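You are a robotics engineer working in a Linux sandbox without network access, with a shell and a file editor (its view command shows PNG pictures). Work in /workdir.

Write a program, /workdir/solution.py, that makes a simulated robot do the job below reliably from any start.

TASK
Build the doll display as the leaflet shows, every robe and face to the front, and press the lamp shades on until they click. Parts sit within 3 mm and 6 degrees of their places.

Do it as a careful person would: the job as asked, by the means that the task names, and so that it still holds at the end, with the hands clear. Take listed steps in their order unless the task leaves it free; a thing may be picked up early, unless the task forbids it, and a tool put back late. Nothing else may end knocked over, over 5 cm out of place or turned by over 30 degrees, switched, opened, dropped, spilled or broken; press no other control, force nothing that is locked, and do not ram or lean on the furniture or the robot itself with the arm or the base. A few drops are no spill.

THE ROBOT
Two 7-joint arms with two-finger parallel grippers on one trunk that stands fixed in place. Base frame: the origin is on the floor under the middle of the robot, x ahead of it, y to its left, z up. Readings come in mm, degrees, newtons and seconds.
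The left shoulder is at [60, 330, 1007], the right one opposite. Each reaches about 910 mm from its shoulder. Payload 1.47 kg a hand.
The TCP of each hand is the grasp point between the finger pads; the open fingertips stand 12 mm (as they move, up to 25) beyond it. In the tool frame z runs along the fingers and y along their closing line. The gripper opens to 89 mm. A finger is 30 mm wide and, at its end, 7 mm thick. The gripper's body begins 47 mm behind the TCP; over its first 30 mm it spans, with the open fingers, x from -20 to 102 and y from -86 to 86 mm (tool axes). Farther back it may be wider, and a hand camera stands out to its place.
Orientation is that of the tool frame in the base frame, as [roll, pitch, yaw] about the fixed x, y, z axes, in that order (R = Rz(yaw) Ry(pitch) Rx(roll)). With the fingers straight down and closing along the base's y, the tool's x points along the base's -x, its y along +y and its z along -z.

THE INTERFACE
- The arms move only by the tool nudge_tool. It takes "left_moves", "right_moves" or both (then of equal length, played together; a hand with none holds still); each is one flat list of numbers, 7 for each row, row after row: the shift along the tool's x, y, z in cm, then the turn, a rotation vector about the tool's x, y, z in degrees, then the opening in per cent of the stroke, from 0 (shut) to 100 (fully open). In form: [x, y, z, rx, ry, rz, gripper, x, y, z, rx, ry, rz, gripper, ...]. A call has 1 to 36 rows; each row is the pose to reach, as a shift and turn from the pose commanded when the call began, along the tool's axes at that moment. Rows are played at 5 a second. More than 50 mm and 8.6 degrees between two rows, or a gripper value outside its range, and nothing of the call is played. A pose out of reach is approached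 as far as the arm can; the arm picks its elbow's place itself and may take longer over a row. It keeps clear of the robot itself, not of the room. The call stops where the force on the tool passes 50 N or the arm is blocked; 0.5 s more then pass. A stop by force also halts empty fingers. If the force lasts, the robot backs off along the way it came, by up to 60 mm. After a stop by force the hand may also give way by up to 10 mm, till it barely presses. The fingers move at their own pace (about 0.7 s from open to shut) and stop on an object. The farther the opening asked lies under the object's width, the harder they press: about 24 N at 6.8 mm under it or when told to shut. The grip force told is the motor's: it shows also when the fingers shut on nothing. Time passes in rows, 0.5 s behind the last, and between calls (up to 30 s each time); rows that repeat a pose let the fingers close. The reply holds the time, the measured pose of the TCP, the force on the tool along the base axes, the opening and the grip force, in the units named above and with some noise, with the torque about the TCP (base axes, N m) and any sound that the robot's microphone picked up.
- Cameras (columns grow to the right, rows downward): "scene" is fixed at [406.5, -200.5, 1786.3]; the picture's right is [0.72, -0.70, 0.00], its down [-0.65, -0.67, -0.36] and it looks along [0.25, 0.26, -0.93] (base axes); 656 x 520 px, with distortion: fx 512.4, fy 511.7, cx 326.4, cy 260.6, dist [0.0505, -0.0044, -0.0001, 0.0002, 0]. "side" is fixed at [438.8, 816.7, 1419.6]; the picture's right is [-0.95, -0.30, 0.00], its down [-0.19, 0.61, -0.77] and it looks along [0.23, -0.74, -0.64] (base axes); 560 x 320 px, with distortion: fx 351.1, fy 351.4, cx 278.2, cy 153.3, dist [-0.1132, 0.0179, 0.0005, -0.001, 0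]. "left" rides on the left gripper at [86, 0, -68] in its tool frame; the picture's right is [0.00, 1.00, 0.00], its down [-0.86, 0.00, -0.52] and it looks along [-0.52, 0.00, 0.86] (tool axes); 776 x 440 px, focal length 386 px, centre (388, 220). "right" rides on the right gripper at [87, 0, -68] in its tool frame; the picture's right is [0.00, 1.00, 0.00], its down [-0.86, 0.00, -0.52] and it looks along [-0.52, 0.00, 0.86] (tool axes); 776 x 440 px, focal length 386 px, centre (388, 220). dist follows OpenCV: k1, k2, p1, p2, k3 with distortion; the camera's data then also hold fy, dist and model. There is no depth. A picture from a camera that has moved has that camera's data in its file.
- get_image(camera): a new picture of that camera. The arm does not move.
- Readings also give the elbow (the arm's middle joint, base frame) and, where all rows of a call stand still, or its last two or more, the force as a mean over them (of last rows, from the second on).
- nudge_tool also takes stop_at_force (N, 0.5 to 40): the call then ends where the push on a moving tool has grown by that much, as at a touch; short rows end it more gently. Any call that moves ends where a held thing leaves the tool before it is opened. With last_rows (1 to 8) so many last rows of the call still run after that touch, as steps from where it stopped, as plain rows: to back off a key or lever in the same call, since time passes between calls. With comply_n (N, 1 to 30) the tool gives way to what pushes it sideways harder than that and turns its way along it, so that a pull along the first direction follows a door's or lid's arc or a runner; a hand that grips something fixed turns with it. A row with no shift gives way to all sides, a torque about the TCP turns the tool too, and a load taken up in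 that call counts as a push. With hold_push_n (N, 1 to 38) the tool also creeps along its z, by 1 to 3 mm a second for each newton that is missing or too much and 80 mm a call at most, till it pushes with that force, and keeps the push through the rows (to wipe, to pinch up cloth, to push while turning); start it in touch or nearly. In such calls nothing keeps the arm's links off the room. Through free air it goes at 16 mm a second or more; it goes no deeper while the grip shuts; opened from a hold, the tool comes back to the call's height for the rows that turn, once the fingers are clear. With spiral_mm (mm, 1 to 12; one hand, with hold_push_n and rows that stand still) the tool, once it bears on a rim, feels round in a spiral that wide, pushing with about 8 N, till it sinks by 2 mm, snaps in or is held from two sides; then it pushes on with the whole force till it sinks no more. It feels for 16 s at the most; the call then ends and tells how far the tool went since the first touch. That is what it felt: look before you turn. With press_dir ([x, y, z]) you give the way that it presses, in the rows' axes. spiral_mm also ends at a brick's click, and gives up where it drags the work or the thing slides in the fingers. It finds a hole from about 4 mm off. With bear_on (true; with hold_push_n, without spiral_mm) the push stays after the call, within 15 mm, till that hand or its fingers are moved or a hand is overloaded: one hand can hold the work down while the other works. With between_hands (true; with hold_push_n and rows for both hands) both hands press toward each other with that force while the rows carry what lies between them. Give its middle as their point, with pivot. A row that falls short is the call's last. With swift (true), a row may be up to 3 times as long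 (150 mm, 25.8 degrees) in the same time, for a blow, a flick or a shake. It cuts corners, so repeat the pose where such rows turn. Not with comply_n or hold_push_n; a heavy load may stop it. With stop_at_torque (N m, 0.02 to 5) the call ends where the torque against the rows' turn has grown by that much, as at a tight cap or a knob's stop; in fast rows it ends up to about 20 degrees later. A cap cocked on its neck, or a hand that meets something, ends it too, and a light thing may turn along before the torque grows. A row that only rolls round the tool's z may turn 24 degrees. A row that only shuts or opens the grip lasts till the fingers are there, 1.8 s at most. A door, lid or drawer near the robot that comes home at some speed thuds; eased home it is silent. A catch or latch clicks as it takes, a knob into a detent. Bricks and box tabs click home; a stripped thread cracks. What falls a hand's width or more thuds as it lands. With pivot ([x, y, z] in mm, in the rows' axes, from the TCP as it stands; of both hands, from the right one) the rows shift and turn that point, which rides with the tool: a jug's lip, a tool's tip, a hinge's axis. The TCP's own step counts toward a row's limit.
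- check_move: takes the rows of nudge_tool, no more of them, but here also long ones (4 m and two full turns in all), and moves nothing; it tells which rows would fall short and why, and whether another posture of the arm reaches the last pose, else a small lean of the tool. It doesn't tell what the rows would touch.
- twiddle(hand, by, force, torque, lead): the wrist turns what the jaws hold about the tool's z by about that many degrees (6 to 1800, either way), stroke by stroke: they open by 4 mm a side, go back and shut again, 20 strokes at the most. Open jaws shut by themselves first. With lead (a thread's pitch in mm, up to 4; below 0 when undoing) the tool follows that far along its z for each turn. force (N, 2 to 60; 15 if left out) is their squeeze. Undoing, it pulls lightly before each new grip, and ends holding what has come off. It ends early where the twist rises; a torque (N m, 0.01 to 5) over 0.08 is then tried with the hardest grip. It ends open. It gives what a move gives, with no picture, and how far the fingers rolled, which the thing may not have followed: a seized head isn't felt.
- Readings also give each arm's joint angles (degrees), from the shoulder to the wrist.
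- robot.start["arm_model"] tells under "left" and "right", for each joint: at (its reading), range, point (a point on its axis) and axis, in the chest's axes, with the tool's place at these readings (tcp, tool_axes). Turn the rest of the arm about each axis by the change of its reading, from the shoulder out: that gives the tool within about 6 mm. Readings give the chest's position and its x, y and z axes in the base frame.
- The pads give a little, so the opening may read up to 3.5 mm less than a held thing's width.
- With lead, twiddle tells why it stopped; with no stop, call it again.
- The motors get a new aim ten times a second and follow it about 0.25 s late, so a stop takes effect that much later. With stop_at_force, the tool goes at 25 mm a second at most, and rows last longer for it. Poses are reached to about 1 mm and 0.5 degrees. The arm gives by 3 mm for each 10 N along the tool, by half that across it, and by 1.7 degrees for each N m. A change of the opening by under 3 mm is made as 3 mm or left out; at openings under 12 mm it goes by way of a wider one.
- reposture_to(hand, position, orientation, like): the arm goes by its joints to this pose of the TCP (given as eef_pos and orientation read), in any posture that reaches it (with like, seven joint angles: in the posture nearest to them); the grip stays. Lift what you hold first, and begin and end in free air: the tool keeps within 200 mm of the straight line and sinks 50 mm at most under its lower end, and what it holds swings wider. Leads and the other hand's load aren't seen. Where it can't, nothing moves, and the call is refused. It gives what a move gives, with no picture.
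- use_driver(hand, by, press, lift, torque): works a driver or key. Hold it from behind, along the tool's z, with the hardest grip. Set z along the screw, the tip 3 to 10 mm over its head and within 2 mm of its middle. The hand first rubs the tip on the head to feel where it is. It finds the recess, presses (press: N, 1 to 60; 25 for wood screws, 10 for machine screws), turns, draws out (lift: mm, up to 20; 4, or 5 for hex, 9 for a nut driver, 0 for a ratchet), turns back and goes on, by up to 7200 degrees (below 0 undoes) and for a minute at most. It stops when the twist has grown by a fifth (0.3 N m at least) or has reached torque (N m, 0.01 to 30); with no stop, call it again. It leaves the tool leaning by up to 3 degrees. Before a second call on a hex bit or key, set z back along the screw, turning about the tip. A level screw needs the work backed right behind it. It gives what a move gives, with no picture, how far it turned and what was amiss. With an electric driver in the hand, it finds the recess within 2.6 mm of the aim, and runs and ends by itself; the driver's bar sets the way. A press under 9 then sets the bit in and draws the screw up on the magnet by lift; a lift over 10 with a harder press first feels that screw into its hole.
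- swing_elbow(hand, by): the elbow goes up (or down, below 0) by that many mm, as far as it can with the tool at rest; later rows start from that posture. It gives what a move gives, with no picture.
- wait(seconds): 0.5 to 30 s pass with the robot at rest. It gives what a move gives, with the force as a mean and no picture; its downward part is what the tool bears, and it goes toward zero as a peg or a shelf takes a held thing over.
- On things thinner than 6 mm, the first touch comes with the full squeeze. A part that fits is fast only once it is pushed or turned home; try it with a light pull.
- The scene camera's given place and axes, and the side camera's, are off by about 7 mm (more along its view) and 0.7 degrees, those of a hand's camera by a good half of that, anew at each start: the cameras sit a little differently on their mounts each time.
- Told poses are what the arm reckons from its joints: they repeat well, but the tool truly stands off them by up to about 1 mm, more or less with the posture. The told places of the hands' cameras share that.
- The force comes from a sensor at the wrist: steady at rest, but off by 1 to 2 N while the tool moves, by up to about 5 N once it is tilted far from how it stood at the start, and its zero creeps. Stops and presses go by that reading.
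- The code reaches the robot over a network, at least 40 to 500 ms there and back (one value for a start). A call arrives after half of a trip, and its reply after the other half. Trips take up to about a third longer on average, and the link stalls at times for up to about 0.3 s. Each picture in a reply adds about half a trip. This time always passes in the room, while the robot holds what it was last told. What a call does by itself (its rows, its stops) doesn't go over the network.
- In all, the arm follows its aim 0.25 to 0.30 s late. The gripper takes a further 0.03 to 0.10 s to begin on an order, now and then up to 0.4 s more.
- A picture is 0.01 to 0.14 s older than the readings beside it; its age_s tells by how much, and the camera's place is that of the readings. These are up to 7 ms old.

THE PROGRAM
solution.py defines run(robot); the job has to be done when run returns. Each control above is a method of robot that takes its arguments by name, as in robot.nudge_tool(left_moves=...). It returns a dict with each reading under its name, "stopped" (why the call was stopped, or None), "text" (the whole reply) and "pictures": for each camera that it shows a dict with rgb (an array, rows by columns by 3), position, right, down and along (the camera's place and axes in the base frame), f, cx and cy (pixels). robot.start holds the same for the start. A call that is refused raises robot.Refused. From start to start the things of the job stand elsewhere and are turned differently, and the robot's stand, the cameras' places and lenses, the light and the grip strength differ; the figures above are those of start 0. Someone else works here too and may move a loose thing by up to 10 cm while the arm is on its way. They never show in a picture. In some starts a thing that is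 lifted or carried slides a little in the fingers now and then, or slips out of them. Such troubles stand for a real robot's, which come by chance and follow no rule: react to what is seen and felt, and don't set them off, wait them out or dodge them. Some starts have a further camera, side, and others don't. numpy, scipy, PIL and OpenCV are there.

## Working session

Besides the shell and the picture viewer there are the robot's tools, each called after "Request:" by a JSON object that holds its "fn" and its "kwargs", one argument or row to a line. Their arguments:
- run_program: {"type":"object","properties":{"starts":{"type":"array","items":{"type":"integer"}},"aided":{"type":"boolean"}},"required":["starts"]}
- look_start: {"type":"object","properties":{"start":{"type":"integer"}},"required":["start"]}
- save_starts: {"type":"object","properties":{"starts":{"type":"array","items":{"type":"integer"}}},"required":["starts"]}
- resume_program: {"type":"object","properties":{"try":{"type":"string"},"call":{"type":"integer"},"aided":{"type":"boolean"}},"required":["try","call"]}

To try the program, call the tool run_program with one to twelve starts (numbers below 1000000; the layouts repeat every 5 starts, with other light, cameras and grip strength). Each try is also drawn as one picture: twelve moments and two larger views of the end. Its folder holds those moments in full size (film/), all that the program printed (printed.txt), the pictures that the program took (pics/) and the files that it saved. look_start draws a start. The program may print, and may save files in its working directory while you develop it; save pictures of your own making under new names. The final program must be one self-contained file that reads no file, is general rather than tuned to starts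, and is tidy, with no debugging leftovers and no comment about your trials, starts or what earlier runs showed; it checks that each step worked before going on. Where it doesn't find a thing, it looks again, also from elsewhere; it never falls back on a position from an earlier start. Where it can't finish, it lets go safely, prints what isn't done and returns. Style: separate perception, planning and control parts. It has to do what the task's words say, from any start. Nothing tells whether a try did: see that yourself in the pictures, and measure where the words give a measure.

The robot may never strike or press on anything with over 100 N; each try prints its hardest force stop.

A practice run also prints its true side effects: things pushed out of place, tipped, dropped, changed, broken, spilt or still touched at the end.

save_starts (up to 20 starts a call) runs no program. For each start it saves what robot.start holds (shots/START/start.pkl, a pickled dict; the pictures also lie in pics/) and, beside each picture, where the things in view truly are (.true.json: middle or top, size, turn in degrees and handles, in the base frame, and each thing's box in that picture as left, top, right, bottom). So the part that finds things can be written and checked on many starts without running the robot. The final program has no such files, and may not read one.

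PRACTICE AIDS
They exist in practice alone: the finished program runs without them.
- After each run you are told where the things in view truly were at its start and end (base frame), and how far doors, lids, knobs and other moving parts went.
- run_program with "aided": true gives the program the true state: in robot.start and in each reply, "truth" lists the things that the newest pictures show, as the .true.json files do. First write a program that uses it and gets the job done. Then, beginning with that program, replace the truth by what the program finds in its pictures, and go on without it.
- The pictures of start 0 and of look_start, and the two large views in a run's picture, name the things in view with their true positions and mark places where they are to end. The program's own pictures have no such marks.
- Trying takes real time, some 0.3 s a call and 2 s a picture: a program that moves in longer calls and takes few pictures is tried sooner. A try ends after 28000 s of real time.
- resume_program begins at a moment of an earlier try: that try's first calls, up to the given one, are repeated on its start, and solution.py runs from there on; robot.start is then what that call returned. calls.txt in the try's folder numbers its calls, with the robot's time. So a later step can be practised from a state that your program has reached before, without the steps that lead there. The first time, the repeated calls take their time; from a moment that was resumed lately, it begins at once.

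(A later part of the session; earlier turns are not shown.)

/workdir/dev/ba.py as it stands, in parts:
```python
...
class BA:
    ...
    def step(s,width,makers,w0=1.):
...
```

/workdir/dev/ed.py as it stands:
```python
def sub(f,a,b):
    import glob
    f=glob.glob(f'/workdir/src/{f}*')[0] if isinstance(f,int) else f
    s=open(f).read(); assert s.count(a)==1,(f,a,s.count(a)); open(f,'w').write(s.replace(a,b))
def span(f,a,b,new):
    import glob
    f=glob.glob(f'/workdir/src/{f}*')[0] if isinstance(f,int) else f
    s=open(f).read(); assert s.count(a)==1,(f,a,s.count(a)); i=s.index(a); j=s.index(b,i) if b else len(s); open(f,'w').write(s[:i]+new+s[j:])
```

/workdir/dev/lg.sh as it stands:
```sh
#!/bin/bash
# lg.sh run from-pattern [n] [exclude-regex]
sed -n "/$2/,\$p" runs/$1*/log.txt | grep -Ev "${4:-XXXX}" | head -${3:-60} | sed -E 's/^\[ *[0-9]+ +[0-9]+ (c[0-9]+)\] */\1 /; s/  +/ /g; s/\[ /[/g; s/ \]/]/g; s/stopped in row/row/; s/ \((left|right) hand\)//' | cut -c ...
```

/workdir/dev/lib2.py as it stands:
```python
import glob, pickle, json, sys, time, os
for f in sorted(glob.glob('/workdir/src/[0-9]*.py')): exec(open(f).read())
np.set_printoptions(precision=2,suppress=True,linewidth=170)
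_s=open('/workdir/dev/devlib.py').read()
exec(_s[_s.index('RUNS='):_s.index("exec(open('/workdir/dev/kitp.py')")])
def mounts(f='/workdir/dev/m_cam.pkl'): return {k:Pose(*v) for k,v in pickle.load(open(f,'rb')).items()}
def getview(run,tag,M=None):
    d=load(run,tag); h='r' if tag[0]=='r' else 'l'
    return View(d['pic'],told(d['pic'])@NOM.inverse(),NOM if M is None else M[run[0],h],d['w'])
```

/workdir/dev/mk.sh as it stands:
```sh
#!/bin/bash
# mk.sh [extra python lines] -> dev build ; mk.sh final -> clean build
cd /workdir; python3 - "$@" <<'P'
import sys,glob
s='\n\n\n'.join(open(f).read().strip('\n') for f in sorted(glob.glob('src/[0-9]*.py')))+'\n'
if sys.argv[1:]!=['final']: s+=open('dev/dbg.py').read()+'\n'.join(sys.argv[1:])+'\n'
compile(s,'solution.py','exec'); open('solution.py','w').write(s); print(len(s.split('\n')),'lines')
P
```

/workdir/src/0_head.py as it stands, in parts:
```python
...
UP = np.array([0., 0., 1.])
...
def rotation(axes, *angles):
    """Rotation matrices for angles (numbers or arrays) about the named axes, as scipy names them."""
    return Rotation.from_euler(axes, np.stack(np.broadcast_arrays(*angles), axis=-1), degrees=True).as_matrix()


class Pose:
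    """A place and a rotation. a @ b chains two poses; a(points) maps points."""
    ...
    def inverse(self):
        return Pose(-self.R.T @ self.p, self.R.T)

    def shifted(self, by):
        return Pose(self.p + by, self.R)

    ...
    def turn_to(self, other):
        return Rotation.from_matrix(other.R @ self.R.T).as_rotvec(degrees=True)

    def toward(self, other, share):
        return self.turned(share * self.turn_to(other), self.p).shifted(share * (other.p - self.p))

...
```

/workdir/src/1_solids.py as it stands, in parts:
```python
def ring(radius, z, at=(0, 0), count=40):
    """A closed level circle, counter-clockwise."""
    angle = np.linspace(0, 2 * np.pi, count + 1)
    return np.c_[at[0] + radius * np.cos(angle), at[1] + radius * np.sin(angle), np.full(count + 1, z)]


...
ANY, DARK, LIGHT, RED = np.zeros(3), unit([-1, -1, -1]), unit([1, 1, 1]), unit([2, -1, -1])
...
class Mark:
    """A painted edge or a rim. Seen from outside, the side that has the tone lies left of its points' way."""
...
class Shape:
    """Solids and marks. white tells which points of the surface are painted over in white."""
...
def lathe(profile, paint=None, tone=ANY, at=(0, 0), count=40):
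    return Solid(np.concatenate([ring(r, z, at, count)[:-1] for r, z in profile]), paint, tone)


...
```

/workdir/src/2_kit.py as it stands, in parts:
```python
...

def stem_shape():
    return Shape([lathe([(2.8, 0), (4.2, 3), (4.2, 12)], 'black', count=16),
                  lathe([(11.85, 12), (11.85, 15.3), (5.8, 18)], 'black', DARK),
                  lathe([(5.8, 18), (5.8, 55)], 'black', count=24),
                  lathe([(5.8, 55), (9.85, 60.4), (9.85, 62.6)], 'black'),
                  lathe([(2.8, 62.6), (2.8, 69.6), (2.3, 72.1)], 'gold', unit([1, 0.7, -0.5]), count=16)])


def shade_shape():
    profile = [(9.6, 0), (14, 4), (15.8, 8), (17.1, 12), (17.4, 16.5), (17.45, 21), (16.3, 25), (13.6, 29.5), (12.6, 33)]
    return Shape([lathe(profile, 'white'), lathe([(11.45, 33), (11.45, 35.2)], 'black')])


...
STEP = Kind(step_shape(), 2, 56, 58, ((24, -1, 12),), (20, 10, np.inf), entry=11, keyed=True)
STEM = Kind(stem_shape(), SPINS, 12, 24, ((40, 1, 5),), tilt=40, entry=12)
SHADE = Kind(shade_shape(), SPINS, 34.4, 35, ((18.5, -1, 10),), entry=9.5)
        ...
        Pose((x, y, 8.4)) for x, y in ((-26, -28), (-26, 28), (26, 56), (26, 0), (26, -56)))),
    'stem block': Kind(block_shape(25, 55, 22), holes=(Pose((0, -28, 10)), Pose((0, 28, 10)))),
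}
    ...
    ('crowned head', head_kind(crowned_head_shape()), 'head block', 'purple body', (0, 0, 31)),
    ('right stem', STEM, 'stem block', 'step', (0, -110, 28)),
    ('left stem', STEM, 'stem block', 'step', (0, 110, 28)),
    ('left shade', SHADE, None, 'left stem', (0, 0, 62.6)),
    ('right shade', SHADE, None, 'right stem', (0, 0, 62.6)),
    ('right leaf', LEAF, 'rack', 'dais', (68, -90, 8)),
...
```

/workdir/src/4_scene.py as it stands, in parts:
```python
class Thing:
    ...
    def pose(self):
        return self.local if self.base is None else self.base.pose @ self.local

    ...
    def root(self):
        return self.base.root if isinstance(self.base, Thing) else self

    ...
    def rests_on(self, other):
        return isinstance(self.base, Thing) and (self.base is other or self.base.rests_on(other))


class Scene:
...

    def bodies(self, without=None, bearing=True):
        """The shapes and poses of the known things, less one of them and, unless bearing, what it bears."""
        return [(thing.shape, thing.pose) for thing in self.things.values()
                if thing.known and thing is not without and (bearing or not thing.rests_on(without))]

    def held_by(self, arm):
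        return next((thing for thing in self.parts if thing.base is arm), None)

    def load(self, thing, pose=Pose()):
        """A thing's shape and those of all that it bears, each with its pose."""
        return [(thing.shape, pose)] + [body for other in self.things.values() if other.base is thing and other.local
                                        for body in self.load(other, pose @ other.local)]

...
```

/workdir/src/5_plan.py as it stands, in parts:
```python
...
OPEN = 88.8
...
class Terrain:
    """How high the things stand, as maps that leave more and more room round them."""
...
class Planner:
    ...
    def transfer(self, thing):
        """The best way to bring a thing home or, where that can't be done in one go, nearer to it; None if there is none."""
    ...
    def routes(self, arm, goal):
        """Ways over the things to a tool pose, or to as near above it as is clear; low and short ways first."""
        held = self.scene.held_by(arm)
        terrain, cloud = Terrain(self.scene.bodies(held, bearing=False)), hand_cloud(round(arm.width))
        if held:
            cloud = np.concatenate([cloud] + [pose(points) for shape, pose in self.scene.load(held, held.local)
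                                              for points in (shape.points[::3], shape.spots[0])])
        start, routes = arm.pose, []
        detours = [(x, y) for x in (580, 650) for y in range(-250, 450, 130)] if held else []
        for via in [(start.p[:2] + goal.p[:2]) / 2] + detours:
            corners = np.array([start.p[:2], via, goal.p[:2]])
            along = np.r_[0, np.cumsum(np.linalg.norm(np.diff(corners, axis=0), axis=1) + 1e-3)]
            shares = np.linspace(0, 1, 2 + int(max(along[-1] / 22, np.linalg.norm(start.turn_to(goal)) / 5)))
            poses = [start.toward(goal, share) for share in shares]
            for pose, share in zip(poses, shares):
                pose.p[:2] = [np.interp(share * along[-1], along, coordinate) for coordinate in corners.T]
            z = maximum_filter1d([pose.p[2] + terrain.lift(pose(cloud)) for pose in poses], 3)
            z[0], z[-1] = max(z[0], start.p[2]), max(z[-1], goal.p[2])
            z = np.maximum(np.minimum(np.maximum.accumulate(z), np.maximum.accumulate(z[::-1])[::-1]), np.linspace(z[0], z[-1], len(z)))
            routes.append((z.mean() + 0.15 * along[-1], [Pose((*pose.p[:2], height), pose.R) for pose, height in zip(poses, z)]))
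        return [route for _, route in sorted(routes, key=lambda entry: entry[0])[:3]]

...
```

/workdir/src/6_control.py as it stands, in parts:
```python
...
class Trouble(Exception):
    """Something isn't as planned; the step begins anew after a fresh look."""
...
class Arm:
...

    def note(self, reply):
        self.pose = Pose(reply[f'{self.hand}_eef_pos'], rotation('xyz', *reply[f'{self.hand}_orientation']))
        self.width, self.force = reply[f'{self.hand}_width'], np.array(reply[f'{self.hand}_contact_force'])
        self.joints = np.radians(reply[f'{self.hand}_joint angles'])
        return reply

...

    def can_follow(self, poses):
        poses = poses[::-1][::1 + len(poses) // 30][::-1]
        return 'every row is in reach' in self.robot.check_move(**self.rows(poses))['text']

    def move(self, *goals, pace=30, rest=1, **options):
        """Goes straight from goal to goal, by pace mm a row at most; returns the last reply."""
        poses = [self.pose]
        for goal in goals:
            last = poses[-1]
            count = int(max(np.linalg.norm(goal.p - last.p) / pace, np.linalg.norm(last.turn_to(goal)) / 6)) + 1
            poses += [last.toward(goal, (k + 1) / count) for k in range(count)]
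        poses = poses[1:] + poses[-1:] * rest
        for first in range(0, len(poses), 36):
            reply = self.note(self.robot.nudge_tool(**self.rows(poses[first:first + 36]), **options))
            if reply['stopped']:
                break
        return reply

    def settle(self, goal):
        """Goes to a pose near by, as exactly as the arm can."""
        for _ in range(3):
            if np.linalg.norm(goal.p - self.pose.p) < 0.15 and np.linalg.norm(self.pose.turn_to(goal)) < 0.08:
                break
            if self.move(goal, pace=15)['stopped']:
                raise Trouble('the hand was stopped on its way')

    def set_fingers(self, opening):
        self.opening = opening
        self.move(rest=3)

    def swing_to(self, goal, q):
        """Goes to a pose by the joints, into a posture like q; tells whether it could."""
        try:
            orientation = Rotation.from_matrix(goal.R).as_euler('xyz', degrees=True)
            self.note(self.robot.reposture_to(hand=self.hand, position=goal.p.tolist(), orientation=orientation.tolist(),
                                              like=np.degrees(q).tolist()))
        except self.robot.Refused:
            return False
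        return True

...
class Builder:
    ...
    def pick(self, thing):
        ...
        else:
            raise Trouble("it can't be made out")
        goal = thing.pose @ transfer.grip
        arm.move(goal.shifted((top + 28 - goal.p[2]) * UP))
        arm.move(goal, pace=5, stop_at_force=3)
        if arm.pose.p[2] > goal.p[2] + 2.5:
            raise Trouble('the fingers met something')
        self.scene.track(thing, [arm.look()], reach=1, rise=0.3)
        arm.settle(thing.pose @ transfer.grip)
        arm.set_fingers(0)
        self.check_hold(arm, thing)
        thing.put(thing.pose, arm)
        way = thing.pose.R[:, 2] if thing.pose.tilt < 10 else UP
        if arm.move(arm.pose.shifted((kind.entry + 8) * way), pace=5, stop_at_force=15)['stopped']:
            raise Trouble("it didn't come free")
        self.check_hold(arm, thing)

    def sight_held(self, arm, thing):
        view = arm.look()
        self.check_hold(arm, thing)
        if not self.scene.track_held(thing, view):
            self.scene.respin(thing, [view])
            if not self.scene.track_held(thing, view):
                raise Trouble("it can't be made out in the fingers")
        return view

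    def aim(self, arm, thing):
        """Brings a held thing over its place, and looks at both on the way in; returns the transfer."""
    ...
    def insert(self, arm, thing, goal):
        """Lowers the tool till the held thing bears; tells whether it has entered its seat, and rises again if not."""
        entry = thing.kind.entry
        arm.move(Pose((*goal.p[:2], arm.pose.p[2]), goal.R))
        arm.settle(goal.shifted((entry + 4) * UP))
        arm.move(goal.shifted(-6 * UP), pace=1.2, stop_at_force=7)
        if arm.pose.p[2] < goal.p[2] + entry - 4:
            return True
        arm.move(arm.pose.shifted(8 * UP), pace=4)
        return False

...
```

```bash
cd /workdir && python3 - <<'E'
exec(open('dev/ed.py').read())
span(2,'def stem_shape():','def shade_shape():','''def stem_shape():
    return Shape([lathe([(2.8, 0), (4.2, 3), (4.2, 13)], 'black', count=16),
                  lathe([(11.85, 13), (11.85, 15.9), (5.5, 19)], 'black', DARK),
                  lathe([(5.5, 19), (5.5, 55)], 'black', count=24),
                  lathe([(5.5, 55), (9.87, 61.4), (9.87, 62.9)], 'black'),
                  lathe([(3.1, 62.9), (3.1, 69), (2.1, 72.8)], 'gold', None, count=16)], [Mark(ring(2.1, 72.8, count=16), UP, LIGHT)])


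''')
sub(2,"((40, 1, 5),), tilt=40, entry=12)","((40, 1, 5),), tilt=28, entry=13)")
sub(2,"(Pose((0, -28, 10)), Pose((0, 28, 10)))","(Pose((0, -28, 9)), Pose((0, 28, 9)))")
sub(2,"(0, -110, 28)","(0, -110, 27)"); sub(2,"(0, 110, 28)","(0, 110, 27)")
sub(2,"'left stem', (0, 0, 62.6)","'left stem', (0, 0, 63)"); sub(2,"'right stem', (0, 0, 62.6)","'right stem', (0, 0, 63)")
span(4,'    def bodies(','    def held_by(','''    def bodies(self, without=None, bearing=True):
        """The shapes and poses of the known things at rest, less one of them and, unless bearing, what it bears."""
        return [(thing.shape, thing.pose) for thing in self.things.values()
                if thing.known and not thing.root.held and thing is not without and (bearing or not thing.rests_on(without))]

''')
sub(6,'''                raise Trouble("it can't be made out in the fingers")
''','''                raise Trouble("it can't be made out in the fingers")
        view.riders += self.scene.load(thing, thing.pose)
''')
sub(5,"Terrain(self.scene.bodies(held, bearing=False)), hand_cloud","Terrain(self.scene.bodies()), hand_cloud")
E
ls runs/016*/state*; dev/mk.sh "RESUME=('016',229)" 'def MAIN(b):
    a=b.arms[1]; g=Pose((740,-65,930),leaning(3,35)); b.travel(a,g); a.move(g)
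    c=a.pose; cmd=Pose()
    def go(d,n=1,rest=1,tag="",**k):
        nonlocal cmd
        rows=[[*(c.R.T@(np.array(d)*(i+1)/n)/10),0,0,0,40] for i in range(n)]; rows+=rows[-1:]*rest
        a.note(a.robot.nudge_tool(right_moves=np.ravel(rows).tolist(),**k)); cmd=cmd.shifted(np.array(d,float))
        log("X",tag,d,a.pose.p-c.p-cmd.p,np.round(c.turn_to(a.pose),2).tolist())
    for i in range(3): go((0,0,0))
    for i in range(6): go((.5*(-1)**i,0,0))
    for i in range(6): go((0,.5*(-1)**i,0))
    for i in range(5): go((0,.3,0))
    for i in range(6): go((0,0,-3))
    for i in range(6): go((0,0,3))
    for i in range(6): go((0,0,-10*(-1)**i),5,tag="F",stop_at_force=7)
'
```

```text
runs/016_start1/state_c203.pkl
runs/016_start1/state_c229.pkl
runs/016_start1/state_c366.pkl
runs/016_start1/state_c444.pkl
1644 lines
```

Request:
{"fn": "resume_program", "kwargs": {
  "try": "016_start1",
  "call": 229,
  "aided": true
}}

```text
start 1: the program ran to its end; ended at 380 s after 42 calls; force stops 0; side effects: none; picture: runs/017_start1/film.png
truly, at the start (base frame, mm): black dais middle [729.0, 48.0, 755.0], turned -88.0 degrees; red step middle [563.0, 41.0, 765.0], turned -97.0 degrees; gold screen leaf middle [702.0, 354.0, 823.0], turned 4.0 degrees; gold screen leaf middle [705.0, 309.0, 823.0], turned 4.0 degrees; gold screen leaf middle [709.0, 256.0, 823.0], turned 4.0 degrees; blue doll body middle [822.0, -155.0, 763.0], turned -72.0 degrees; tall-hatted doll head middle [694.0, -243.0, 779.0], turned -94.0 degrees; purple doll body middle [614.0, -245.0, 763.0], turned -119.0 degrees; crowned doll head middle [691.0, -187.0, 773.0], turned -76.0 degrees; pink doll body middle [814.0, -265.0, 760.0], turned -77.0 degrees; bare doll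 head middle [748.0, -268.0, 771.0], turned -103.0 degrees; yellow doll body middle [558.0, -162.0, 760.0], turned -117.0 degrees; bare doll head middle [741.0, -156.0, 771.0], turned -67.0 degrees; green doll body middle [624.0, -327.0, 760.0], turned -97.0 degrees; bare doll head middle [745.0, -212.0, 771.0], turned -85.0 degrees; black lamp stem middle [568.0, 281.0, 785.0], turned -109.0 degrees
truly, at the end (base frame, mm): black dais middle [729.0, 48.0, 755.0], turned -87.0 degrees; red step middle [755.0, 50.0, 785.0], turned -87.0 degrees; gold screen leaf middle [702.0, 355.0, 823.0], turned 4.0 degrees; gold screen leaf middle [705.0, 310.0, 823.0], turned 4.0 degrees; gold screen leaf middle [710.0, 253.0, 823.0], turned 4.0 degrees; blue doll body middle [754.0, 92.0, 823.0], turned -87.0 degrees; tall-hatted doll head middle [754.0, 92.0, 863.0], turned -88.0 degrees; purple doll body middle [757.0, 7.0, 823.0], turned -87.0 degrees; crowned doll head middle [757.0, 7.0, 856.0], turned -88.0 degrees; pink doll body middle [814.0, -265.0, 760.0], turned -77.0 degrees; bare doll head middle [748.0, -268.0, 771.0], turned -103.0 degrees; yellow doll body middle [558.0, -162.0, 760.0], turned -117.0 degrees; bare doll head middle [741.0, -156.0, 771.0], turned -67.0 degrees; green doll body middle [624.0, -327.0, 760.0], turned -97.0 degrees; bare doll head middle [745.0, -212.0, 771.0], turned -85.0 degrees; black lamp stem middle [568.0, 281.0, 785.0], turned -109.0 degrees
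```

```bash
cd /workdir && W=100 dev/lg.sh 017 "X" 60 "nudge" | cut -d' ' -f3-
```

```text
(0, 0, 0) [0. 0. 0.2] [0.0, 0.0, 0.0]
(0, 0, 0) [0. 0. 0.2] [0.0, 0.0, 0.0]
(0, 0, 0) [0. 0. 0.2] [0.0, 0.0, 0.0]
(0.5, 0, 0) [0. 0.7 0.1] [0.0, 0.0, 0.0]
(-0.5, 0, 0) [0.5 0.7 0.2] [0.0, 0.0, 0.0]
(0.5, 0, 0) [0. 0.7 0.2] [0.0, 0.0, 0.0]
(-0.5, 0, 0) [0.5 0.7 0.2] [0.0, 0.0, 0.0]
(0.5, 0, 0) [0. 0.7 0.2] [0.0, 0.0, 0.0]
(-0.5, 0, 0) [0.5 0.7 0.2] [0.0, 0.0, 0.0]
(0, 0.5, 0) [0.5 0.2 0.2] [0.0, 0.0, 0.0]
(0, -0.5, 0) [0.5 0.7 0.2] [0.0, 0.0, 0.0]
(0, 0.5, 0) [0.5 0.2 0.2] [0.0, 0.0, 0.0]
(0, -0.5, 0) [0.5 0.7 0.2] [0.0, 0.0, 0.0]
(0, 0.5, 0) [0.5 0.2 0.2] [0.0, 0.0, 0.0]
(0, -0.5, 0) [0.5 0.7 0.2] [0.0, 0.0, 0.0]
(0, 0.3, 0) [0.5 0.4 0.2] [0.0, 0.0, 0.0]
(0, 0.3, 0) [0.1 0.6 0.1] [0.0, 0.0, 0.0]
(0, 0.3, 0) [0.1 0.3 0.1] [0.0, 0.0, 0.0]
(0, 0.3, 0) [0.1 -0. 0.1] [0.0, 0.0, 0.0]
(0, 0.3, 0) [0.1 -0.3 0.1] [0.0, 0.0, 0.0]
(0, 0, -3) [0. 0.1 0.3] [0.0, 0.0, 0.0]
(0, 0, -3) [0. 0.1 0.4] [0.0, 0.0, 0.0]
(0, 0, -3) [0. 0.3 0.4] [0.0, 0.0, 0.0]
(0, 0, -3) [0.2 0.4 0.3] [0.0, 0.0, 0.0]
(0, 0, -3) [0.3 0.3 0.3] [0.0, 0.0, 0.0]
(0, 0, -3) [0.2 0.5 0.2] [0.0, 0.0, 0.0]
(0, 0, 3) [0.2 0.5 0.6] [0.08, 0.0, 0.06]
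(0, 0, 3) [0.2 0.6 0.4] [0.08, 0.0, 0.06]
(0, 0, 3) [0.1 0.2 0.5] [0.08, 0.0, 0.06]
(0, 0, 3) [-0.1 0.4 0.4] [0.0, 0.0, 0.0]
(0, 0, 3) [-0.1 0.1 0.2] [0.0, 0.0, 0.0]
(0, 0, 3) [0. 0.4 0.3] [0.0, 0.0, 0.0]
F (0, 0, -10) [0.2 0.1 0.5] [0.0, 0.0, 0.0]
F (0, 0, 10) [-0.2 0.4 0.1] [0.0, 0.0, 0.0]
F (0, 0, -10) [0.1 0.2 0.5] [0.0, 0.0, 0.0]
F (0, 0, 10) [-0.2 0.5 0.4] [0.0, 0.0, 0.0]
F (0, 0, -10) [0. 0.4 0.3] [0.0, 0.0, 0.0]
F (0, 0, 10) [-0.3 0.6 0.5] [0.08, 0.0, 0.06]
```

```bash
cd /workdir && dev/mk.sh "RESUME=('016',229)" 'def MAIN(b):
    a=b.arms[1]; g=Pose((740,-65,860),leaning(3,35)); b.travel(a,g); a.move(g)
    c=a.pose; cmd=Pose(); st=b.scene.things["step"]; P=st.pose
    def go(d,n=1,rest=1,tag="",**k):
        nonlocal cmd
        rows=[[*(c.R.T@(np.array(d)*(i+1)/n)/10),0,0,0,40] for i in range(n)]; rows+=rows[-1:]*rest
        a.note(a.robot.nudge_tool(right_moves=np.ravel(rows).tolist(),**k)); cmd=cmd.shifted(np.array(d,float))
        v=a.look(); v=View(v.picture,c,a.mount,a.width)
        f=b.scene.fit(st,st.shape,P,[v],2,.01)
        h=lambda Q:Q((0,-110,40))
        log("X",d,"cmd",cmd.p.round(2).tolist(),"read",(a.pose.p-c.p).round(2).tolist(),"seen",(h(P)-h(f.pose))[:2].round(2).tolist(),"%.2f"%f.score)
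    go((0,0,0))
    for i in range(8): go((0,.25,0))
    for i in range(6): go((0,-.25,0))
    for i in range(6): go((.25,0,0))
    for i in range(4): go((-.25,0,0))
'
```

```text
1645 lines
```

Request:
{"fn": "resume_program", "kwargs": {
  "try": "016_start1",
  "call": 229
}}

```text
start 1: the program ran to its end; ended at 368 s after 54 calls; force stops 0; side effects: none; picture: runs/018_start1/film.png
truly, at the start (base frame, mm): black dais middle [729.0, 48.0, 755.0], turned -88.0 degrees; red step middle [563.0, 41.0, 765.0], turned -97.0 degrees; gold screen leaf middle [702.0, 354.0, 823.0], turned 4.0 degrees; gold screen leaf middle [705.0, 309.0, 823.0], turned 4.0 degrees; gold screen leaf middle [709.0, 256.0, 823.0], turned 4.0 degrees; blue doll body middle [822.0, -155.0, 763.0], turned -72.0 degrees; tall-hatted doll head middle [694.0, -243.0, 779.0], turned -94.0 degrees; purple doll body middle [614.0, -245.0, 763.0], turned -119.0 degrees; crowned doll head middle [691.0, -187.0, 773.0], turned -76.0 degrees; pink doll body middle [814.0, -265.0, 760.0], turned -77.0 degrees; bare doll head middle [748.0, -268.0, 771.0], turned -103.0 degrees; yellow doll body middle [558.0, -162.0, 760.0], turned -117.0 degrees; bare doll head middle [741.0, -156.0, 771.0], turned -67.0 degrees; green doll body middle [624.0, -327.0, 760.0], turned -97.0 degrees; bare doll head middle [745.0, -212.0, 771.0], turned -85.0 degrees; black lamp stem middle [568.0, 281.0, 785.0], turned -109.0 degrees
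truly, at the end (base frame, mm): black dais middle [729.0, 48.0, 755.0], turned -87.0 degrees; red step middle [755.0, 50.0, 785.0], turned -87.0 degrees; gold screen leaf middle [702.0, 355.0, 823.0], turned 4.0 degrees; gold screen leaf middle [705.0, 310.0, 823.0], turned 4.0 degrees; gold screen leaf middle [710.0, 253.0, 823.0], turned 4.0 degrees; blue doll body middle [754.0, 92.0, 823.0], turned -87.0 degrees; tall-hatted doll head middle [754.0, 92.0, 863.0], turned -88.0 degrees; purple doll body middle [757.0, 7.0, 823.0], turned -87.0 degrees; crowned doll head middle [757.0, 7.0, 856.0], turned -88.0 degrees; pink doll body middle [814.0, -265.0, 760.0], turned -77.0 degrees; bare doll head middle [748.0, -268.0, 771.0], turned -103.0 degrees; yellow doll body middle [558.0, -162.0, 760.0], turned -117.0 degrees; bare doll head middle [741.0, -156.0, 771.0], turned -67.0 degrees; green doll body middle [624.0, -327.0, 760.0], turned -97.0 degrees; bare doll head middle [745.0, -212.0, 771.0], turned -85.0 degrees; black lamp stem middle [568.0, 281.0, 785.0], turned -109.0 degrees
```

```bash
cd /workdir && W=120 dev/lg.sh 018 " X " 60 "nudge|look" | cut -d' ' -f6-
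```

```text
cmd [0.0, 0.0, 0.0] read [-0.1, 0.0, 0.0] seen [-2.28, -0.95] 0.81
cmd [0.0, 0.25, 0.0] read [-0.1, 0.0, 0.0] seen [-2.26, -0.93] 0.85
cmd [0.0, 0.5, 0.0] read [-0.1, 0.0, 0.0] seen [-2.29, -0.91] 0.80
cmd [0.0, 0.75, 0.0] read [-1.0, 0.6, 0.2] seen [-2.93, -0.22] 0.84
cmd [0.0, 1.0, 0.0] read [-1.0, 0.7, 0.2] seen [-2.9, -0.14] 0.83
cmd [0.0, 1.25, 0.0] read [-1.0, 0.6, 0.2] seen [-2.9, -0.17] 0.82
cmd [0.0, 1.5, 0.0] read [-1.0, 0.7, 0.2] seen [-2.92, -0.17] 0.84
cmd [0.0, 1.75, 0.0] read [-1.0, 0.6, 0.2] seen [-2.89, -0.14] 0.84
cmd [0.0, 2.0, 0.0] read [-0.9, 2.1, 0.3] seen [-2.78, 1.12] 0.83
cmd [0.0, 1.75, 0.0] read [-0.9, 2.1, 0.3] seen [-2.84, 1.13] 0.81
cmd [0.0, 1.5, 0.0] read [-0.3, 1.2, -0.1] seen [-2.16, 0.45] 0.83
cmd [0.0, 1.25, 0.0] read [-0.7, 0.4, 0.1] seen [-2.9, -0.19] 0.81
cmd [0.0, 1.0, 0.0] read [-0.7, 0.4, 0.0] seen [-2.91, -0.15] 0.82
cmd [0.0, 0.75, 0.0] read [-0.7, 0.4, 0.0] seen [-2.92, -0.17] 0.82
cmd [0.0, 0.5, 0.0] read [-0.7, 0.4, 0.0] seen [-2.89, -0.12] 0.82
cmd [0.25, 0.5, 0.0] read [-0.7, 0.4, 0.0] seen [-2.89, -0.22] 0.82
cmd [0.5, 0.5, 0.0] read [-0.7, 0.4, 0.0] seen [-2.88, -0.19] 0.87
cmd [0.75, 0.5, 0.0] read [-0.1, -0.2, 0.0] seen [-2.19, -0.99] 0.84
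cmd [1.0, 0.5, 0.0] read [0.8, 0.4, 0.0] seen [-1.5, -0.35] 0.81
cmd [1.25, 0.5, 0.0] read [0.8, 0.5, 0.0] seen [-1.51, -0.4] 0.81
cmd [1.5, 0.5, 0.0] read [0.8, 0.4, 0.0] seen [-1.49, -0.32] 0.77
cmd [1.25, 0.5, 0.0] read [0.8, 0.5, 0.0] seen [-1.48, -0.36] 0.81
cmd [1.0, 0.5, 0.0] read [0.8, 0.5, 0.0] seen [-1.49, -0.37] 0.83
cmd [0.75, 0.5, 0.0] read [0.8, 0.5, 0.0] seen [-1.49, -0.41] 0.80
cmd [0.5, 0.5, 0.0] read [-0.1, -0.4, 0.3] seen [-2.21, -1.02] 0.79
```

```bash
cd /workdir && python3 - <<'E'
exec(open('dev/ed.py').read())
span(6,'    def note(self, reply):','    def can_follow(','''    def note(self, reply, aim=None):
        """Takes in the readings. The joints move in steps, so the commanded pose is reckoned mainly from the last aim."""
        self.pose = Pose(reply[f'{self.hand}_eef_pos'], rotation('xyz', *reply[f'{self.hand}_orientation']))
        self.width, self.force = reply[f'{self.hand}_width'], np.array(reply[f'{self.hand}_contact_force'])
        self.joints = np.radians(reply[f'{self.hand}_joint angles'])
        reached = aim and not reply['stopped'] and np.linalg.norm(aim.p - self.pose.p) < 2.5 and np.linalg.norm(aim.turn_to(self.pose)) < 1
        self.commanded = aim.toward(self.pose, 0.3) if reached else self.pose
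        return reply

    def rows(self, poses):
        steps = [self.commanded.inverse() @ pose for pose in poses]
        rows = [[*step.p / 10, *Pose().turn_to(step), 100 * self.opening / OPEN] for step in steps]
        return {f'{self.hand}_moves': np.ravel(rows).tolist()}

''')
sub(6,"        poses = [self.pose]\n","        poses = [self.commanded]\n")
sub(6,'''            reply = self.note(self.robot.nudge_tool(**self.rows(poses[first:first + 36]), **options))
''','''            some = poses[first:first + 36]
            reply = self.note(self.robot.nudge_tool(**self.rows(some), **options), some[-1])
''')
span(6,'    def settle(self, goal):','    def set_fingers(','')
sub(6,"like=np.degrees(q).tolist()))","like=np.degrees(q).tolist()), goal)")
sub(6,"arm.settle(thing.pose @ transfer.grip)","arm.move(thing.pose @ transfer.grip)")
sub(6,'''        arm.move(Pose((*goal.p[:2], arm.pose.p[2]), goal.R))
        arm.settle(goal.shifted((entry + 4) * UP))
''','''        arm.move(Pose((*goal.p[:2], arm.pose.p[2]), goal.R))
        arm.move(goal.shifted((entry + 4) * UP), pace=10)
''')
E
dev/mk.sh "ONLY=['stem','shade','left leaf','right leaf']" "RESUME=('016',229)"
```

```text
1625 lines
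```

Request:
{"fn": "resume_program", "kwargs": {
  "try": "016_start1",
  "call": 229,
  "aided": true
}}

```text
start 1: the program ran to its end; ended at 886 s after 422 calls; force stops 0; side effects: none; picture: runs/019_start1/film.png
truly, at the start (base frame, mm): black dais middle [729.0, 48.0, 755.0], turned -88.0 degrees; red step middle [563.0, 41.0, 765.0], turned -97.0 degrees; gold screen leaf middle [702.0, 354.0, 823.0], turned 4.0 degrees; gold screen leaf middle [705.0, 309.0, 823.0], turned 4.0 degrees; gold screen leaf middle [709.0, 256.0, 823.0], turned 4.0 degrees; blue doll body middle [822.0, -155.0, 763.0], turned -72.0 degrees; tall-hatted doll head middle [694.0, -243.0, 779.0], turned -94.0 degrees; purple doll body middle [614.0, -245.0, 763.0], turned -119.0 degrees; crowned doll head middle [691.0, -187.0, 773.0], turned -76.0 degrees; pink doll body middle [814.0, -265.0, 760.0], turned -77.0 degrees; bare doll head middle [748.0, -268.0, 771.0], turned -103.0 degrees; yellow doll body middle [558.0, -162.0, 760.0], turned -117.0 degrees; bare doll head middle [741.0, -156.0, 771.0], turned -67.0 degrees; green doll body middle [624.0, -327.0, 760.0], turned -97.0 degrees; bare doll head middle [745.0, -212.0, 771.0], turned -85.0 degrees; black lamp stem middle [568.0, 281.0, 785.0], turned -109.0 degrees
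truly, at the end (base frame, mm): black dais middle [729.0, 48.0, 755.0], turned -87.0 degrees; red step middle [755.0, 50.0, 785.0], turned -87.0 degrees; gold screen leaf middle [702.0, 355.0, 823.0], turned 4.0 degrees; gold screen leaf middle [705.0, 310.0, 823.0], turned 4.0 degrees; gold screen leaf middle [586.0, 323.0, 761.0], turned -2.0 degrees; blue doll body middle [754.0, 92.0, 823.0], turned -87.0 degrees; tall-hatted doll head middle [754.0, 92.0, 863.0], turned -88.0 degrees; purple doll body middle [757.0, 7.0, 823.0], turned -86.0 degrees; crowned doll head middle [757.0, 7.0, 856.0], turned -88.0 degrees; pink doll body middle [814.0, -265.0, 760.0], turned -77.0 degrees; bare doll head middle [748.0, -268.0, 771.0], turned -103.0 degrees; yellow doll body middle [558.0, -162.0, 760.0], turned -117.0 degrees; bare doll head middle [741.0, -156.0, 771.0], turned -67.0 degrees; green doll body middle [624.0, -327.0, 760.0], turned -97.0 degrees; bare doll head middle [745.0, -212.0, 771.0], turned -85.0 degrees; black lamp stem middle [750.0, 160.0, 823.0], turned -142.0 degrees
right leaf: it can't be made out in the fingers
right leaf: the hand found no way
right leaf: the hand found no way
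right leaf: the hand found no way
Not done: right leaf
```

```bash
cd /workdir && W=230 dev/lg.sh 019 "===== right stem" 100 "look|fingers" | sed 's/; the commanded pose now lies on the row.s line, as far along as the tool got//'
```

```text
c230 ===== right stem
c230 plan right stem right (-1,30) (12,30) step [758.3 -61.2 787.] -6.4 grip [-17.3 -5.6 51.6] [180. -30. 18.]
c236 fit right stem [1] OK 0.98/58 d [0.5 -0.6 0.1] [-0. 0. 0.2] at [549.8 227.5 749.1] [-0. 0. -19.] 
c239 fit right stem [2] OK 1.00/107 d [0.3 0.1 -0.] [-0. -0. -0.] at [550.1 227.6 749.] [-0. -0. -19.] 
c243 fit right stem held [3] OK 0.97/112 d [-0.7 0.2 0.1] [-0. 0.6 -0.] at [549.6 227.6 769.9] [-0.1 0.6 -19.] 
c246 fit right stem held [4] OK 0.89/106 d [-0. 0. 0.1] [-0.1 0.1 -0.] at [718.7 -68.9 812.6] [-0. 0.2 -6.3] 
c246 fit step [4] OK 0.92/118 d [1.8 1.2 0.1] [0. 0. 0.] at [755. 49.9 760.1] [0. 0. 2.7] TRUE d[-0. 0.2] foot 760 yaw 3 tilt 0
c249 fit right stem held [5] OK 0.96/114 d [-0.1 -0. 0.1] [-0. 0.1 -0.] at [759.3 -60.3 811.2] [-0.1 0.4 -6.3] 
c249 fit step [4, 5] OK 0.92/217 d [0.1 -0.1 0.2] [0. 0. -0.1] at [755.1 49.8 760.2] [0. 0. 2.6] TRUE d[-0.1 0.2] foot 760 yaw 3 tilt 0
c249 insert right stem goal [741.8 -63.9 837.7]
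c252 nudge r 21 {'stop_at_force': 7} [742.2 -63.9 848.2] F [0.4 -0.5 0.] w11.8 row 12: FORCE
c253 inserted, tool-goal [0.3 -0.1 18.7] F [0.2 -0.6 -0.4]
c256 fit right stem held [6] OK 0.93/110 d [-0.4 -0.1 0.1] [-0.2 0.6 -0.] at [720.6 -68.4 811.8] [-0.3 0.9 -6.4] 
c256 fit step [6] OK 0.96/130 d [0. -0.5 0.2] [0. -0. -0.] at [755.2 49.3 760.2] [0. -0. 2.6] TRUE d[-0.2 0.7] foot 760 yaw 3 tilt 0
c259 fit right stem held [7] OK 0.99/117 d [-0. -0. 0.1] [-0. 0.1 0.] at [760.7 -60.9 811.9] [-0.1 0.2 -6.7] 
c259 fit step [6, 7] OK 0.73/172 d [0.5 0. 0.1] [-0. 0. -0.3] at [755.7 49.3 760.1] [-0. 0. 2.3] TRUE d[-0.7 0.7] foot 760 yaw 3 tilt 0
c259 insert right stem goal [741.6 -64.4 837.3]
c262 nudge r 21 {'stop_at_force': 7} [741.9 -64.1 837.4] F [0.1 -0.3 0.7] w11.8 row 21: FORCE
c262 inserted, tool-goal [0.3 0.3 0.1] F [0.1 -0.3 0.7]
c265 fit right stem [8] OK 0.97/73 d [-0.5 -0.3 0.9] [-0.3 0.6 -0.2] at [760.1 -60.5 788.1] [-0.3 0.4 -6.9] 
c265 PLACED right stem seated True turn 0.0
c265 ===== left stem
c265 plan left stem left (27,30) (-7,30) step [751.4 159.3 787.] -51.7 grip [-12.9 -12.9 51.6] [180. -30. 45.]
c272 fit left stem [9] OK 0.98/55 d [-0.7 0.4 0.5] [-0. 0. -0.1] at [567.8 280.9 749.5] [-0. 0. -18.4] TRUE d[0.2 0.1] foot 749 yaw -19 tilt 0
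c275 fit left stem [10] OK 0.99/89 d [0.1 -0.1 0.2] [-0. 0. 0.1] at [567.9 280.8 749.2] [-0. 0. -18.3] TRUE d[0.1 0.2] foot 749 yaw -19 tilt 0
c279 fit left stem held [11] OK 1.00/100 d [-0.8 0.2 1.1] [-1. 1. -0.] at [567.2 281.2 770.9] [-1.1 1. -18.4] TRUE d[-0.1 -0.7] foot 770 yaw -21 tilt 1
c282 fit left stem held [12] OK 0.98/98 d [-0.1 0. 0.1] [-0. 0. -0.] at [712.1 163.9 812.4] [0.1 0.1 -51.6] TRUE d[-0.1 0.2] foot 811 yaw -54 tilt 0
c282 fit step [12] OK 0.95/123 d [-0.8 -0. 0.1] [-0. -0. 0.3] at [755. 49.4 760.1] [-0. -0. 2.6] TRUE d[0. 0.6] foot 760 yaw 3 tilt 0
c285 fit left stem held [13] OK 1.00/100 d [0. -0. 0.] [-0. -0. -0.] at [750.3 159.5 811.8] [0. 0.1 -51.6] TRUE d[-0.3 -0.4] foot 811 yaw -54 tilt 0
c285 fit step [12, 13] OK 0.86/200 d [0.4 0. 0.3] [0. 0. 0.2] at [755.3 49.4 760.3] [0. 0. 2.8] TRUE d[-0.3 0.6] foot 760 yaw 3 tilt 0
c285 insert left stem goal [731.1 161.3 837.]
c288 nudge l 21 {'stop_at_force': 7} [731.3 161.1 838.] F [0.9 1. 0.4] w11.8 row 20: FORCE
c288 inserted, tool-goal [0.2 -0.2 1.] F [0.9 1. 0.4]
c291 fit left stem [14] OK 0.99/67 d [-0.4 0.1 0.5] [-0.6 0.5 -0.4] at [750.1 159.4 788.6] [-0.3 0.3 -51.3] TRUE d[-0.4 -0.4] foot 787 yaw -53 tilt 0
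c291 PLACED left stem seated True turn 0.0
c291 ===== left shade
c291 plan left shade right (1,45) (30,45) left stem [750.1 159.4 850.] 119.8 grip [0. 6.1 31.7] [-180. -45. -90.]
c298 fit left shade [15] OK 0.89/147 d [0.3 0.2 0.7] [-0. 0. -0.4] at [762. -362.6 740.7] [-0. 0. 90.7] 
c301 fit left shade [16] OK 0.86/200 d [-0. -0.1 0.4] [0. 0. -0.2] at [762. -362.6 740.4] [0. 0. 90.6] 
c305 fit left shade held [17] OK 0.92/185 d [-0.1 0.2 0.1] [0.2 0.1 -0.] at [762.1 -362.3 757.4] [0.2 0.1 90.6] 
c308 fit left shade held [18] OK 0.81/163 d [-0.1 0.2 -0.1] [-0.6 -0.2 -0.] at [715.1 139.9 863.9] [-0.4 -0.2 120.] 
c308 fit left stem [18] OK 1.00/56 d [0.3 -0.1 -0.6] [-0. -0. -0.5] at [750.3 159.3 786.4] [-0. -0. 2.1] TRUE d[-0.3 -0.4] foot 787 yaw -53 tilt 0
c311 fit left shade held [19] OK 0.79/160 d [0. 0.1 -0.] [-0.2 -0.1 -0.] at [751.3 159. 870.9] [-0.2 -0.2 120.] 
c311 fit left stem [18, 19] OK 1.00/56 d [0. 0. -0.6] [-0. -0. -0.5] at [750.3 159.3 786.4] [-0. -0. 1.6] TRUE d[-0.3 -0.4] foot 787 yaw -53 tilt 0
c311 insert left shade goal [745.4 156.6 881.8]
c314 nudge r 18 {'stop_at_force': 7} [745.3 156.7 884.] F [0. -0.2 1.] w34.4 row 18: FORCE
c314 inserted, tool-goal [-0.1 0.1 2.2] F [0. -0.2 1.]
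c315 nudge r 10 {'hold_push_n': 12} [746.6 157.8 883.6] F [-1.6 -1.8 11.2] w34.4 
c316 nudge r 10 {'hold_push_n': 20} [747.9 158.3 882.3] F [-2.8 -2.9 19.9] w34.4 heard: snap
c317 nudge r 10 {'hold_push_n': 28} [749.3 159.9 882.5] F [-1.5 -1.6 2.8] w34.4 stops so far: 1 | row 10: the arm was blocked
c320 fit left shade [20] OK 0.82/143 d [-4.6 -4.2 0.2] [3.1 0.6 -0.8] at [751.3 159.1 851.3] [0. 0.9 118.9] 
c320 PLACED left shade seated True turn 0.0
c320 ===== right shade
c320 plan right shade right (3,45) (3,45) right stem [762. -60.6 850.] 65.8 grip [-2.8 5.4 31.7] [180. -45. -63.]
c323 fit right shade [21] OK 0.87/146 d [0.3 -0.2 0.7] [-0. -0. 1.9] at [820.3 -376.8 740.7] [-0. -0. 68.2] 
c326 fit right shade [22] OK 0.84/198 d [-0. 0.1 0.3] [-0. 0. 0.5] at [820.2 -376.7 740.3] [-0. 0. 68.7] 
c330 fit right shade held [23] OK 0.92/186 d [-0.5 -0. 0.] [0.2 0.2 0.] at [819.1 -376.5 756.9] [0.2 0.2 68.7] 
c333 fit right shade held [24] OK 0.83/170 d [-0.2 0. 0.1] [0.2 0. 0.] at [721.2 -62.3 865.] [0.2 0. 66.] 
c333 fit right stem [24] OK 1.00/56 d [-1.7 0.2 -0.5] [-0. -0. 0.1] at [760.3 -60.4 786.5] [-0. -0. 2.7] 
c336 fit right shade held [25] OK 0.84/172 d [-0. 0. 0.] [0.1 -0. -0.] at [759.8 -61. 871.1] [0.3 -0. 66.] 
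c336 fit right stem [24, 25] OK 1.00/56 d [-0. -0. -0.4] [-0. 0. 0.1] at [760.3 -60.4 786.6] [-0. 0. 2.8] 
c336 insert right shade goal [754.3 -60.7 880.6]
c339 nudge r 18 {'stop_at_force': 7} [754.8 -60.2 882.] F [-0.2 0. 1.2] w34.4 stops so far: 1 | row 17: FORCE
c339 inserted, tool-goal [0.5 0.5 1.4] F [-0.2 0. 1.2]
c340 nudge r 10 {'hold_push_n': 12} [755.1 -60.1 881.3] F [-1.8 -0.5 11.4] w34.4 stops so far: 1
c341 nudge r 10 {'hold_push_n': 20} [757.2 -59.9 880.2] F [-3.1 -1.5 20.4] w34.4 heard: snap | stops so far: 1
c342 nudge r 10 {'hold_push_n': 28} [758.2 -60.1 879.8] F [-3.3 -1.7 27.8] w34.4 stops so far: 1
c345 fit right shade [26] OK 0.85/182 d [-4.5 -0.6 1.5] [1.7 1.4 -1.1] at [760.9 -60.1 850.9] [-0. -0.1 64.4] 
c345 PLACED right shade seated True turn 0.0
c345 ===== right leaf
c345 plan right leaf left (-86,42) (3,45) dais [801.9 -38.1 748.] -177.2 grip [-1.7 0. 152.6] [180. -45. 180.]
c352 fit right leaf [27] OK 0.94/83 d [-0.2 1.9 -0.2] [-0. -3.7 0.] at [708.5 261.9 745.8] [0.2 -6.6 94.3] TRUE d[0.6 -0.1] foot 746 yaw 94 tilt 6
c355 fit right leaf [28] OK 0.68/88 d [-0.2 0.7 0.1] [-0.1 -2.2 -0.] at [708.3 262.6 746.1] [0.1 -8.8 94.3] TRUE d[0.7 2.2] foot 746 yaw 94 tilt 6
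c359 fit right leaf held [29] OK 0.64/103 d [2.5 -1.9 -0.7] [-0.7 0.7 -0.1] at [711.1 257.3 764.9] [-0.7 -8.1 94.2] TRUE d[-1.9 2.6] foot 765 yaw 94 tilt 7
c362 fit right leaf held [30] OK 0.66/102 d [-2.4 -0.9 0.3] [0.2 -0.9 0.] at [759.4 -41.9 897.3] [0.2 -0.9 -177.1] TRUE d[-1.6 -1.5] foot 897 yaw -177 tilt 2
c362 fit dais [30] OK 0.86/155 d [-1. -0.4 -0.1] [-0. 0. -0.1] at [728.5 48.1 739.9] [-0. 0. 2.7] TRUE d[0.5 -0.1] foot 740 yaw 3 tilt 0
c365 fit right leaf held [31] OK 0.67/107 d [-0.1 -0. -0.] [0. -0. -0.] at [800.6 -38.8 896.5] [0.1 -0.1 -177.1] TRUE d[-1.7 -1.3] foot 897 yaw -177 tilt 2
c365 fit dais [30, 31] OK 0.85/236 d [-0.1 0. -0.2] [-0. 0. -0.1] at [728.4 48.1 739.8] [-0. 0. 2.7] TRUE d[0.6 -0.1] foot 740 yaw 3 tilt 0
c365 insert right leaf goal [801.5 -38.9 901.6]
c368 nudge l 20 {'stop_at_force': 7} [801.9 -38.4 911.4] F [0.7 1.9 -0.6] w85.8 stops so far: 1 | row 13: FORCE
c369 inserted, tool-goal [0.3 0.1 18.] F [1. 0.9 -0.6]
c372 fit right leaf held [32] OK 0.60/95 d [1.1 0.1 1.2] [0. 0.1 -0.2] at [761.9 -40.5 898.8] [0. -0. -177.1] TRUE d[-3. -2.5] foot 893 yaw -177 tilt 2
c372 fit dais [32] OK 0.88/141 d [0.2 0.7 -0.4] [-0. 0. 0.] at [728.6 48.7 739.6] [-0. 0. 2.7] TRUE d[0.4 -0.7] foot 740 yaw 3 tilt 0
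c375 fit right leaf held [33] OK 0.60/98 d [3. -0.4 0.] [0.2 1.1 -0.2] at [804. -37.9 896.7] [0.2 1.1 -177.4] TRUE d[-4.5 -1.3] foot 891 yaw -177 tilt 2
c375 fit dais [32, 33] OK 0.89/217 d [-0.1 -0. -0.4] [-0. 0. -0.1] at [728.5 48.7 739.6] [-0. 0. 2.6] TRUE d[0.5 -0.7] foot 740 yaw 3 tilt 0
c375 insert right leaf goal [800.5 -38.5 900.4]
c378 nudge l 20 {'stop_at_force': 7} [800.7 -39.5 918.1] F [1.2 0.7 0.9] w85.8 stops so far: 1 | row 9: FORCE
c379 inserted, tool-goal [-0. -0.6 24.5] F [1. 1. -0.7]
c382 fit right leaf held [34] FAIL 0.57/92 d [1.2 0.9 -0.] [-0.3 0.4 -0.] at [761.6 -39. 898.1] [-0.5 0.1 -177.5] TRUE d[-6.5 -2.3] foot 892 yaw -177 tilt 0
c382 fit right leaf held [34] FAIL 0.57/92 d [1.2 0.9 -0.] [-0.3 0.4 -0.] at [761.6 -39. 898.1] [-0.5 0.1 -177.5] TRUE d[-6.5 -2.3] foot 892 yaw -177 tilt 0
c383 SWING WITH LOAD
c400 SWING WITH LOAD
c405 SWING WITH LOAD
c412 SWING WITH LOAD
c438 find dais True [728.9 48.5 740.] [0. 0. 2.6]
c438 find rack True [705.2 299.1 740.] [0. 0. 4.2]
c438 find head block True [718.4 -213.5 740.] [0. 0. 3.2]
c438 find stem block True [558.2 254.5 740.] [0. 0. -19.1]
c438 find step True [755.3 49.9 760.] [0. 0. 2.7]
c438 find blue body True [753.4 91.9 800.] [0. 0. 2.4]
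```

```bash
cd /workdir && OMP_NUM_THREADS=1 python3 dev/show.py 019 27,28,29,30,31,34 1.25 2
```

```text
(no output)
```

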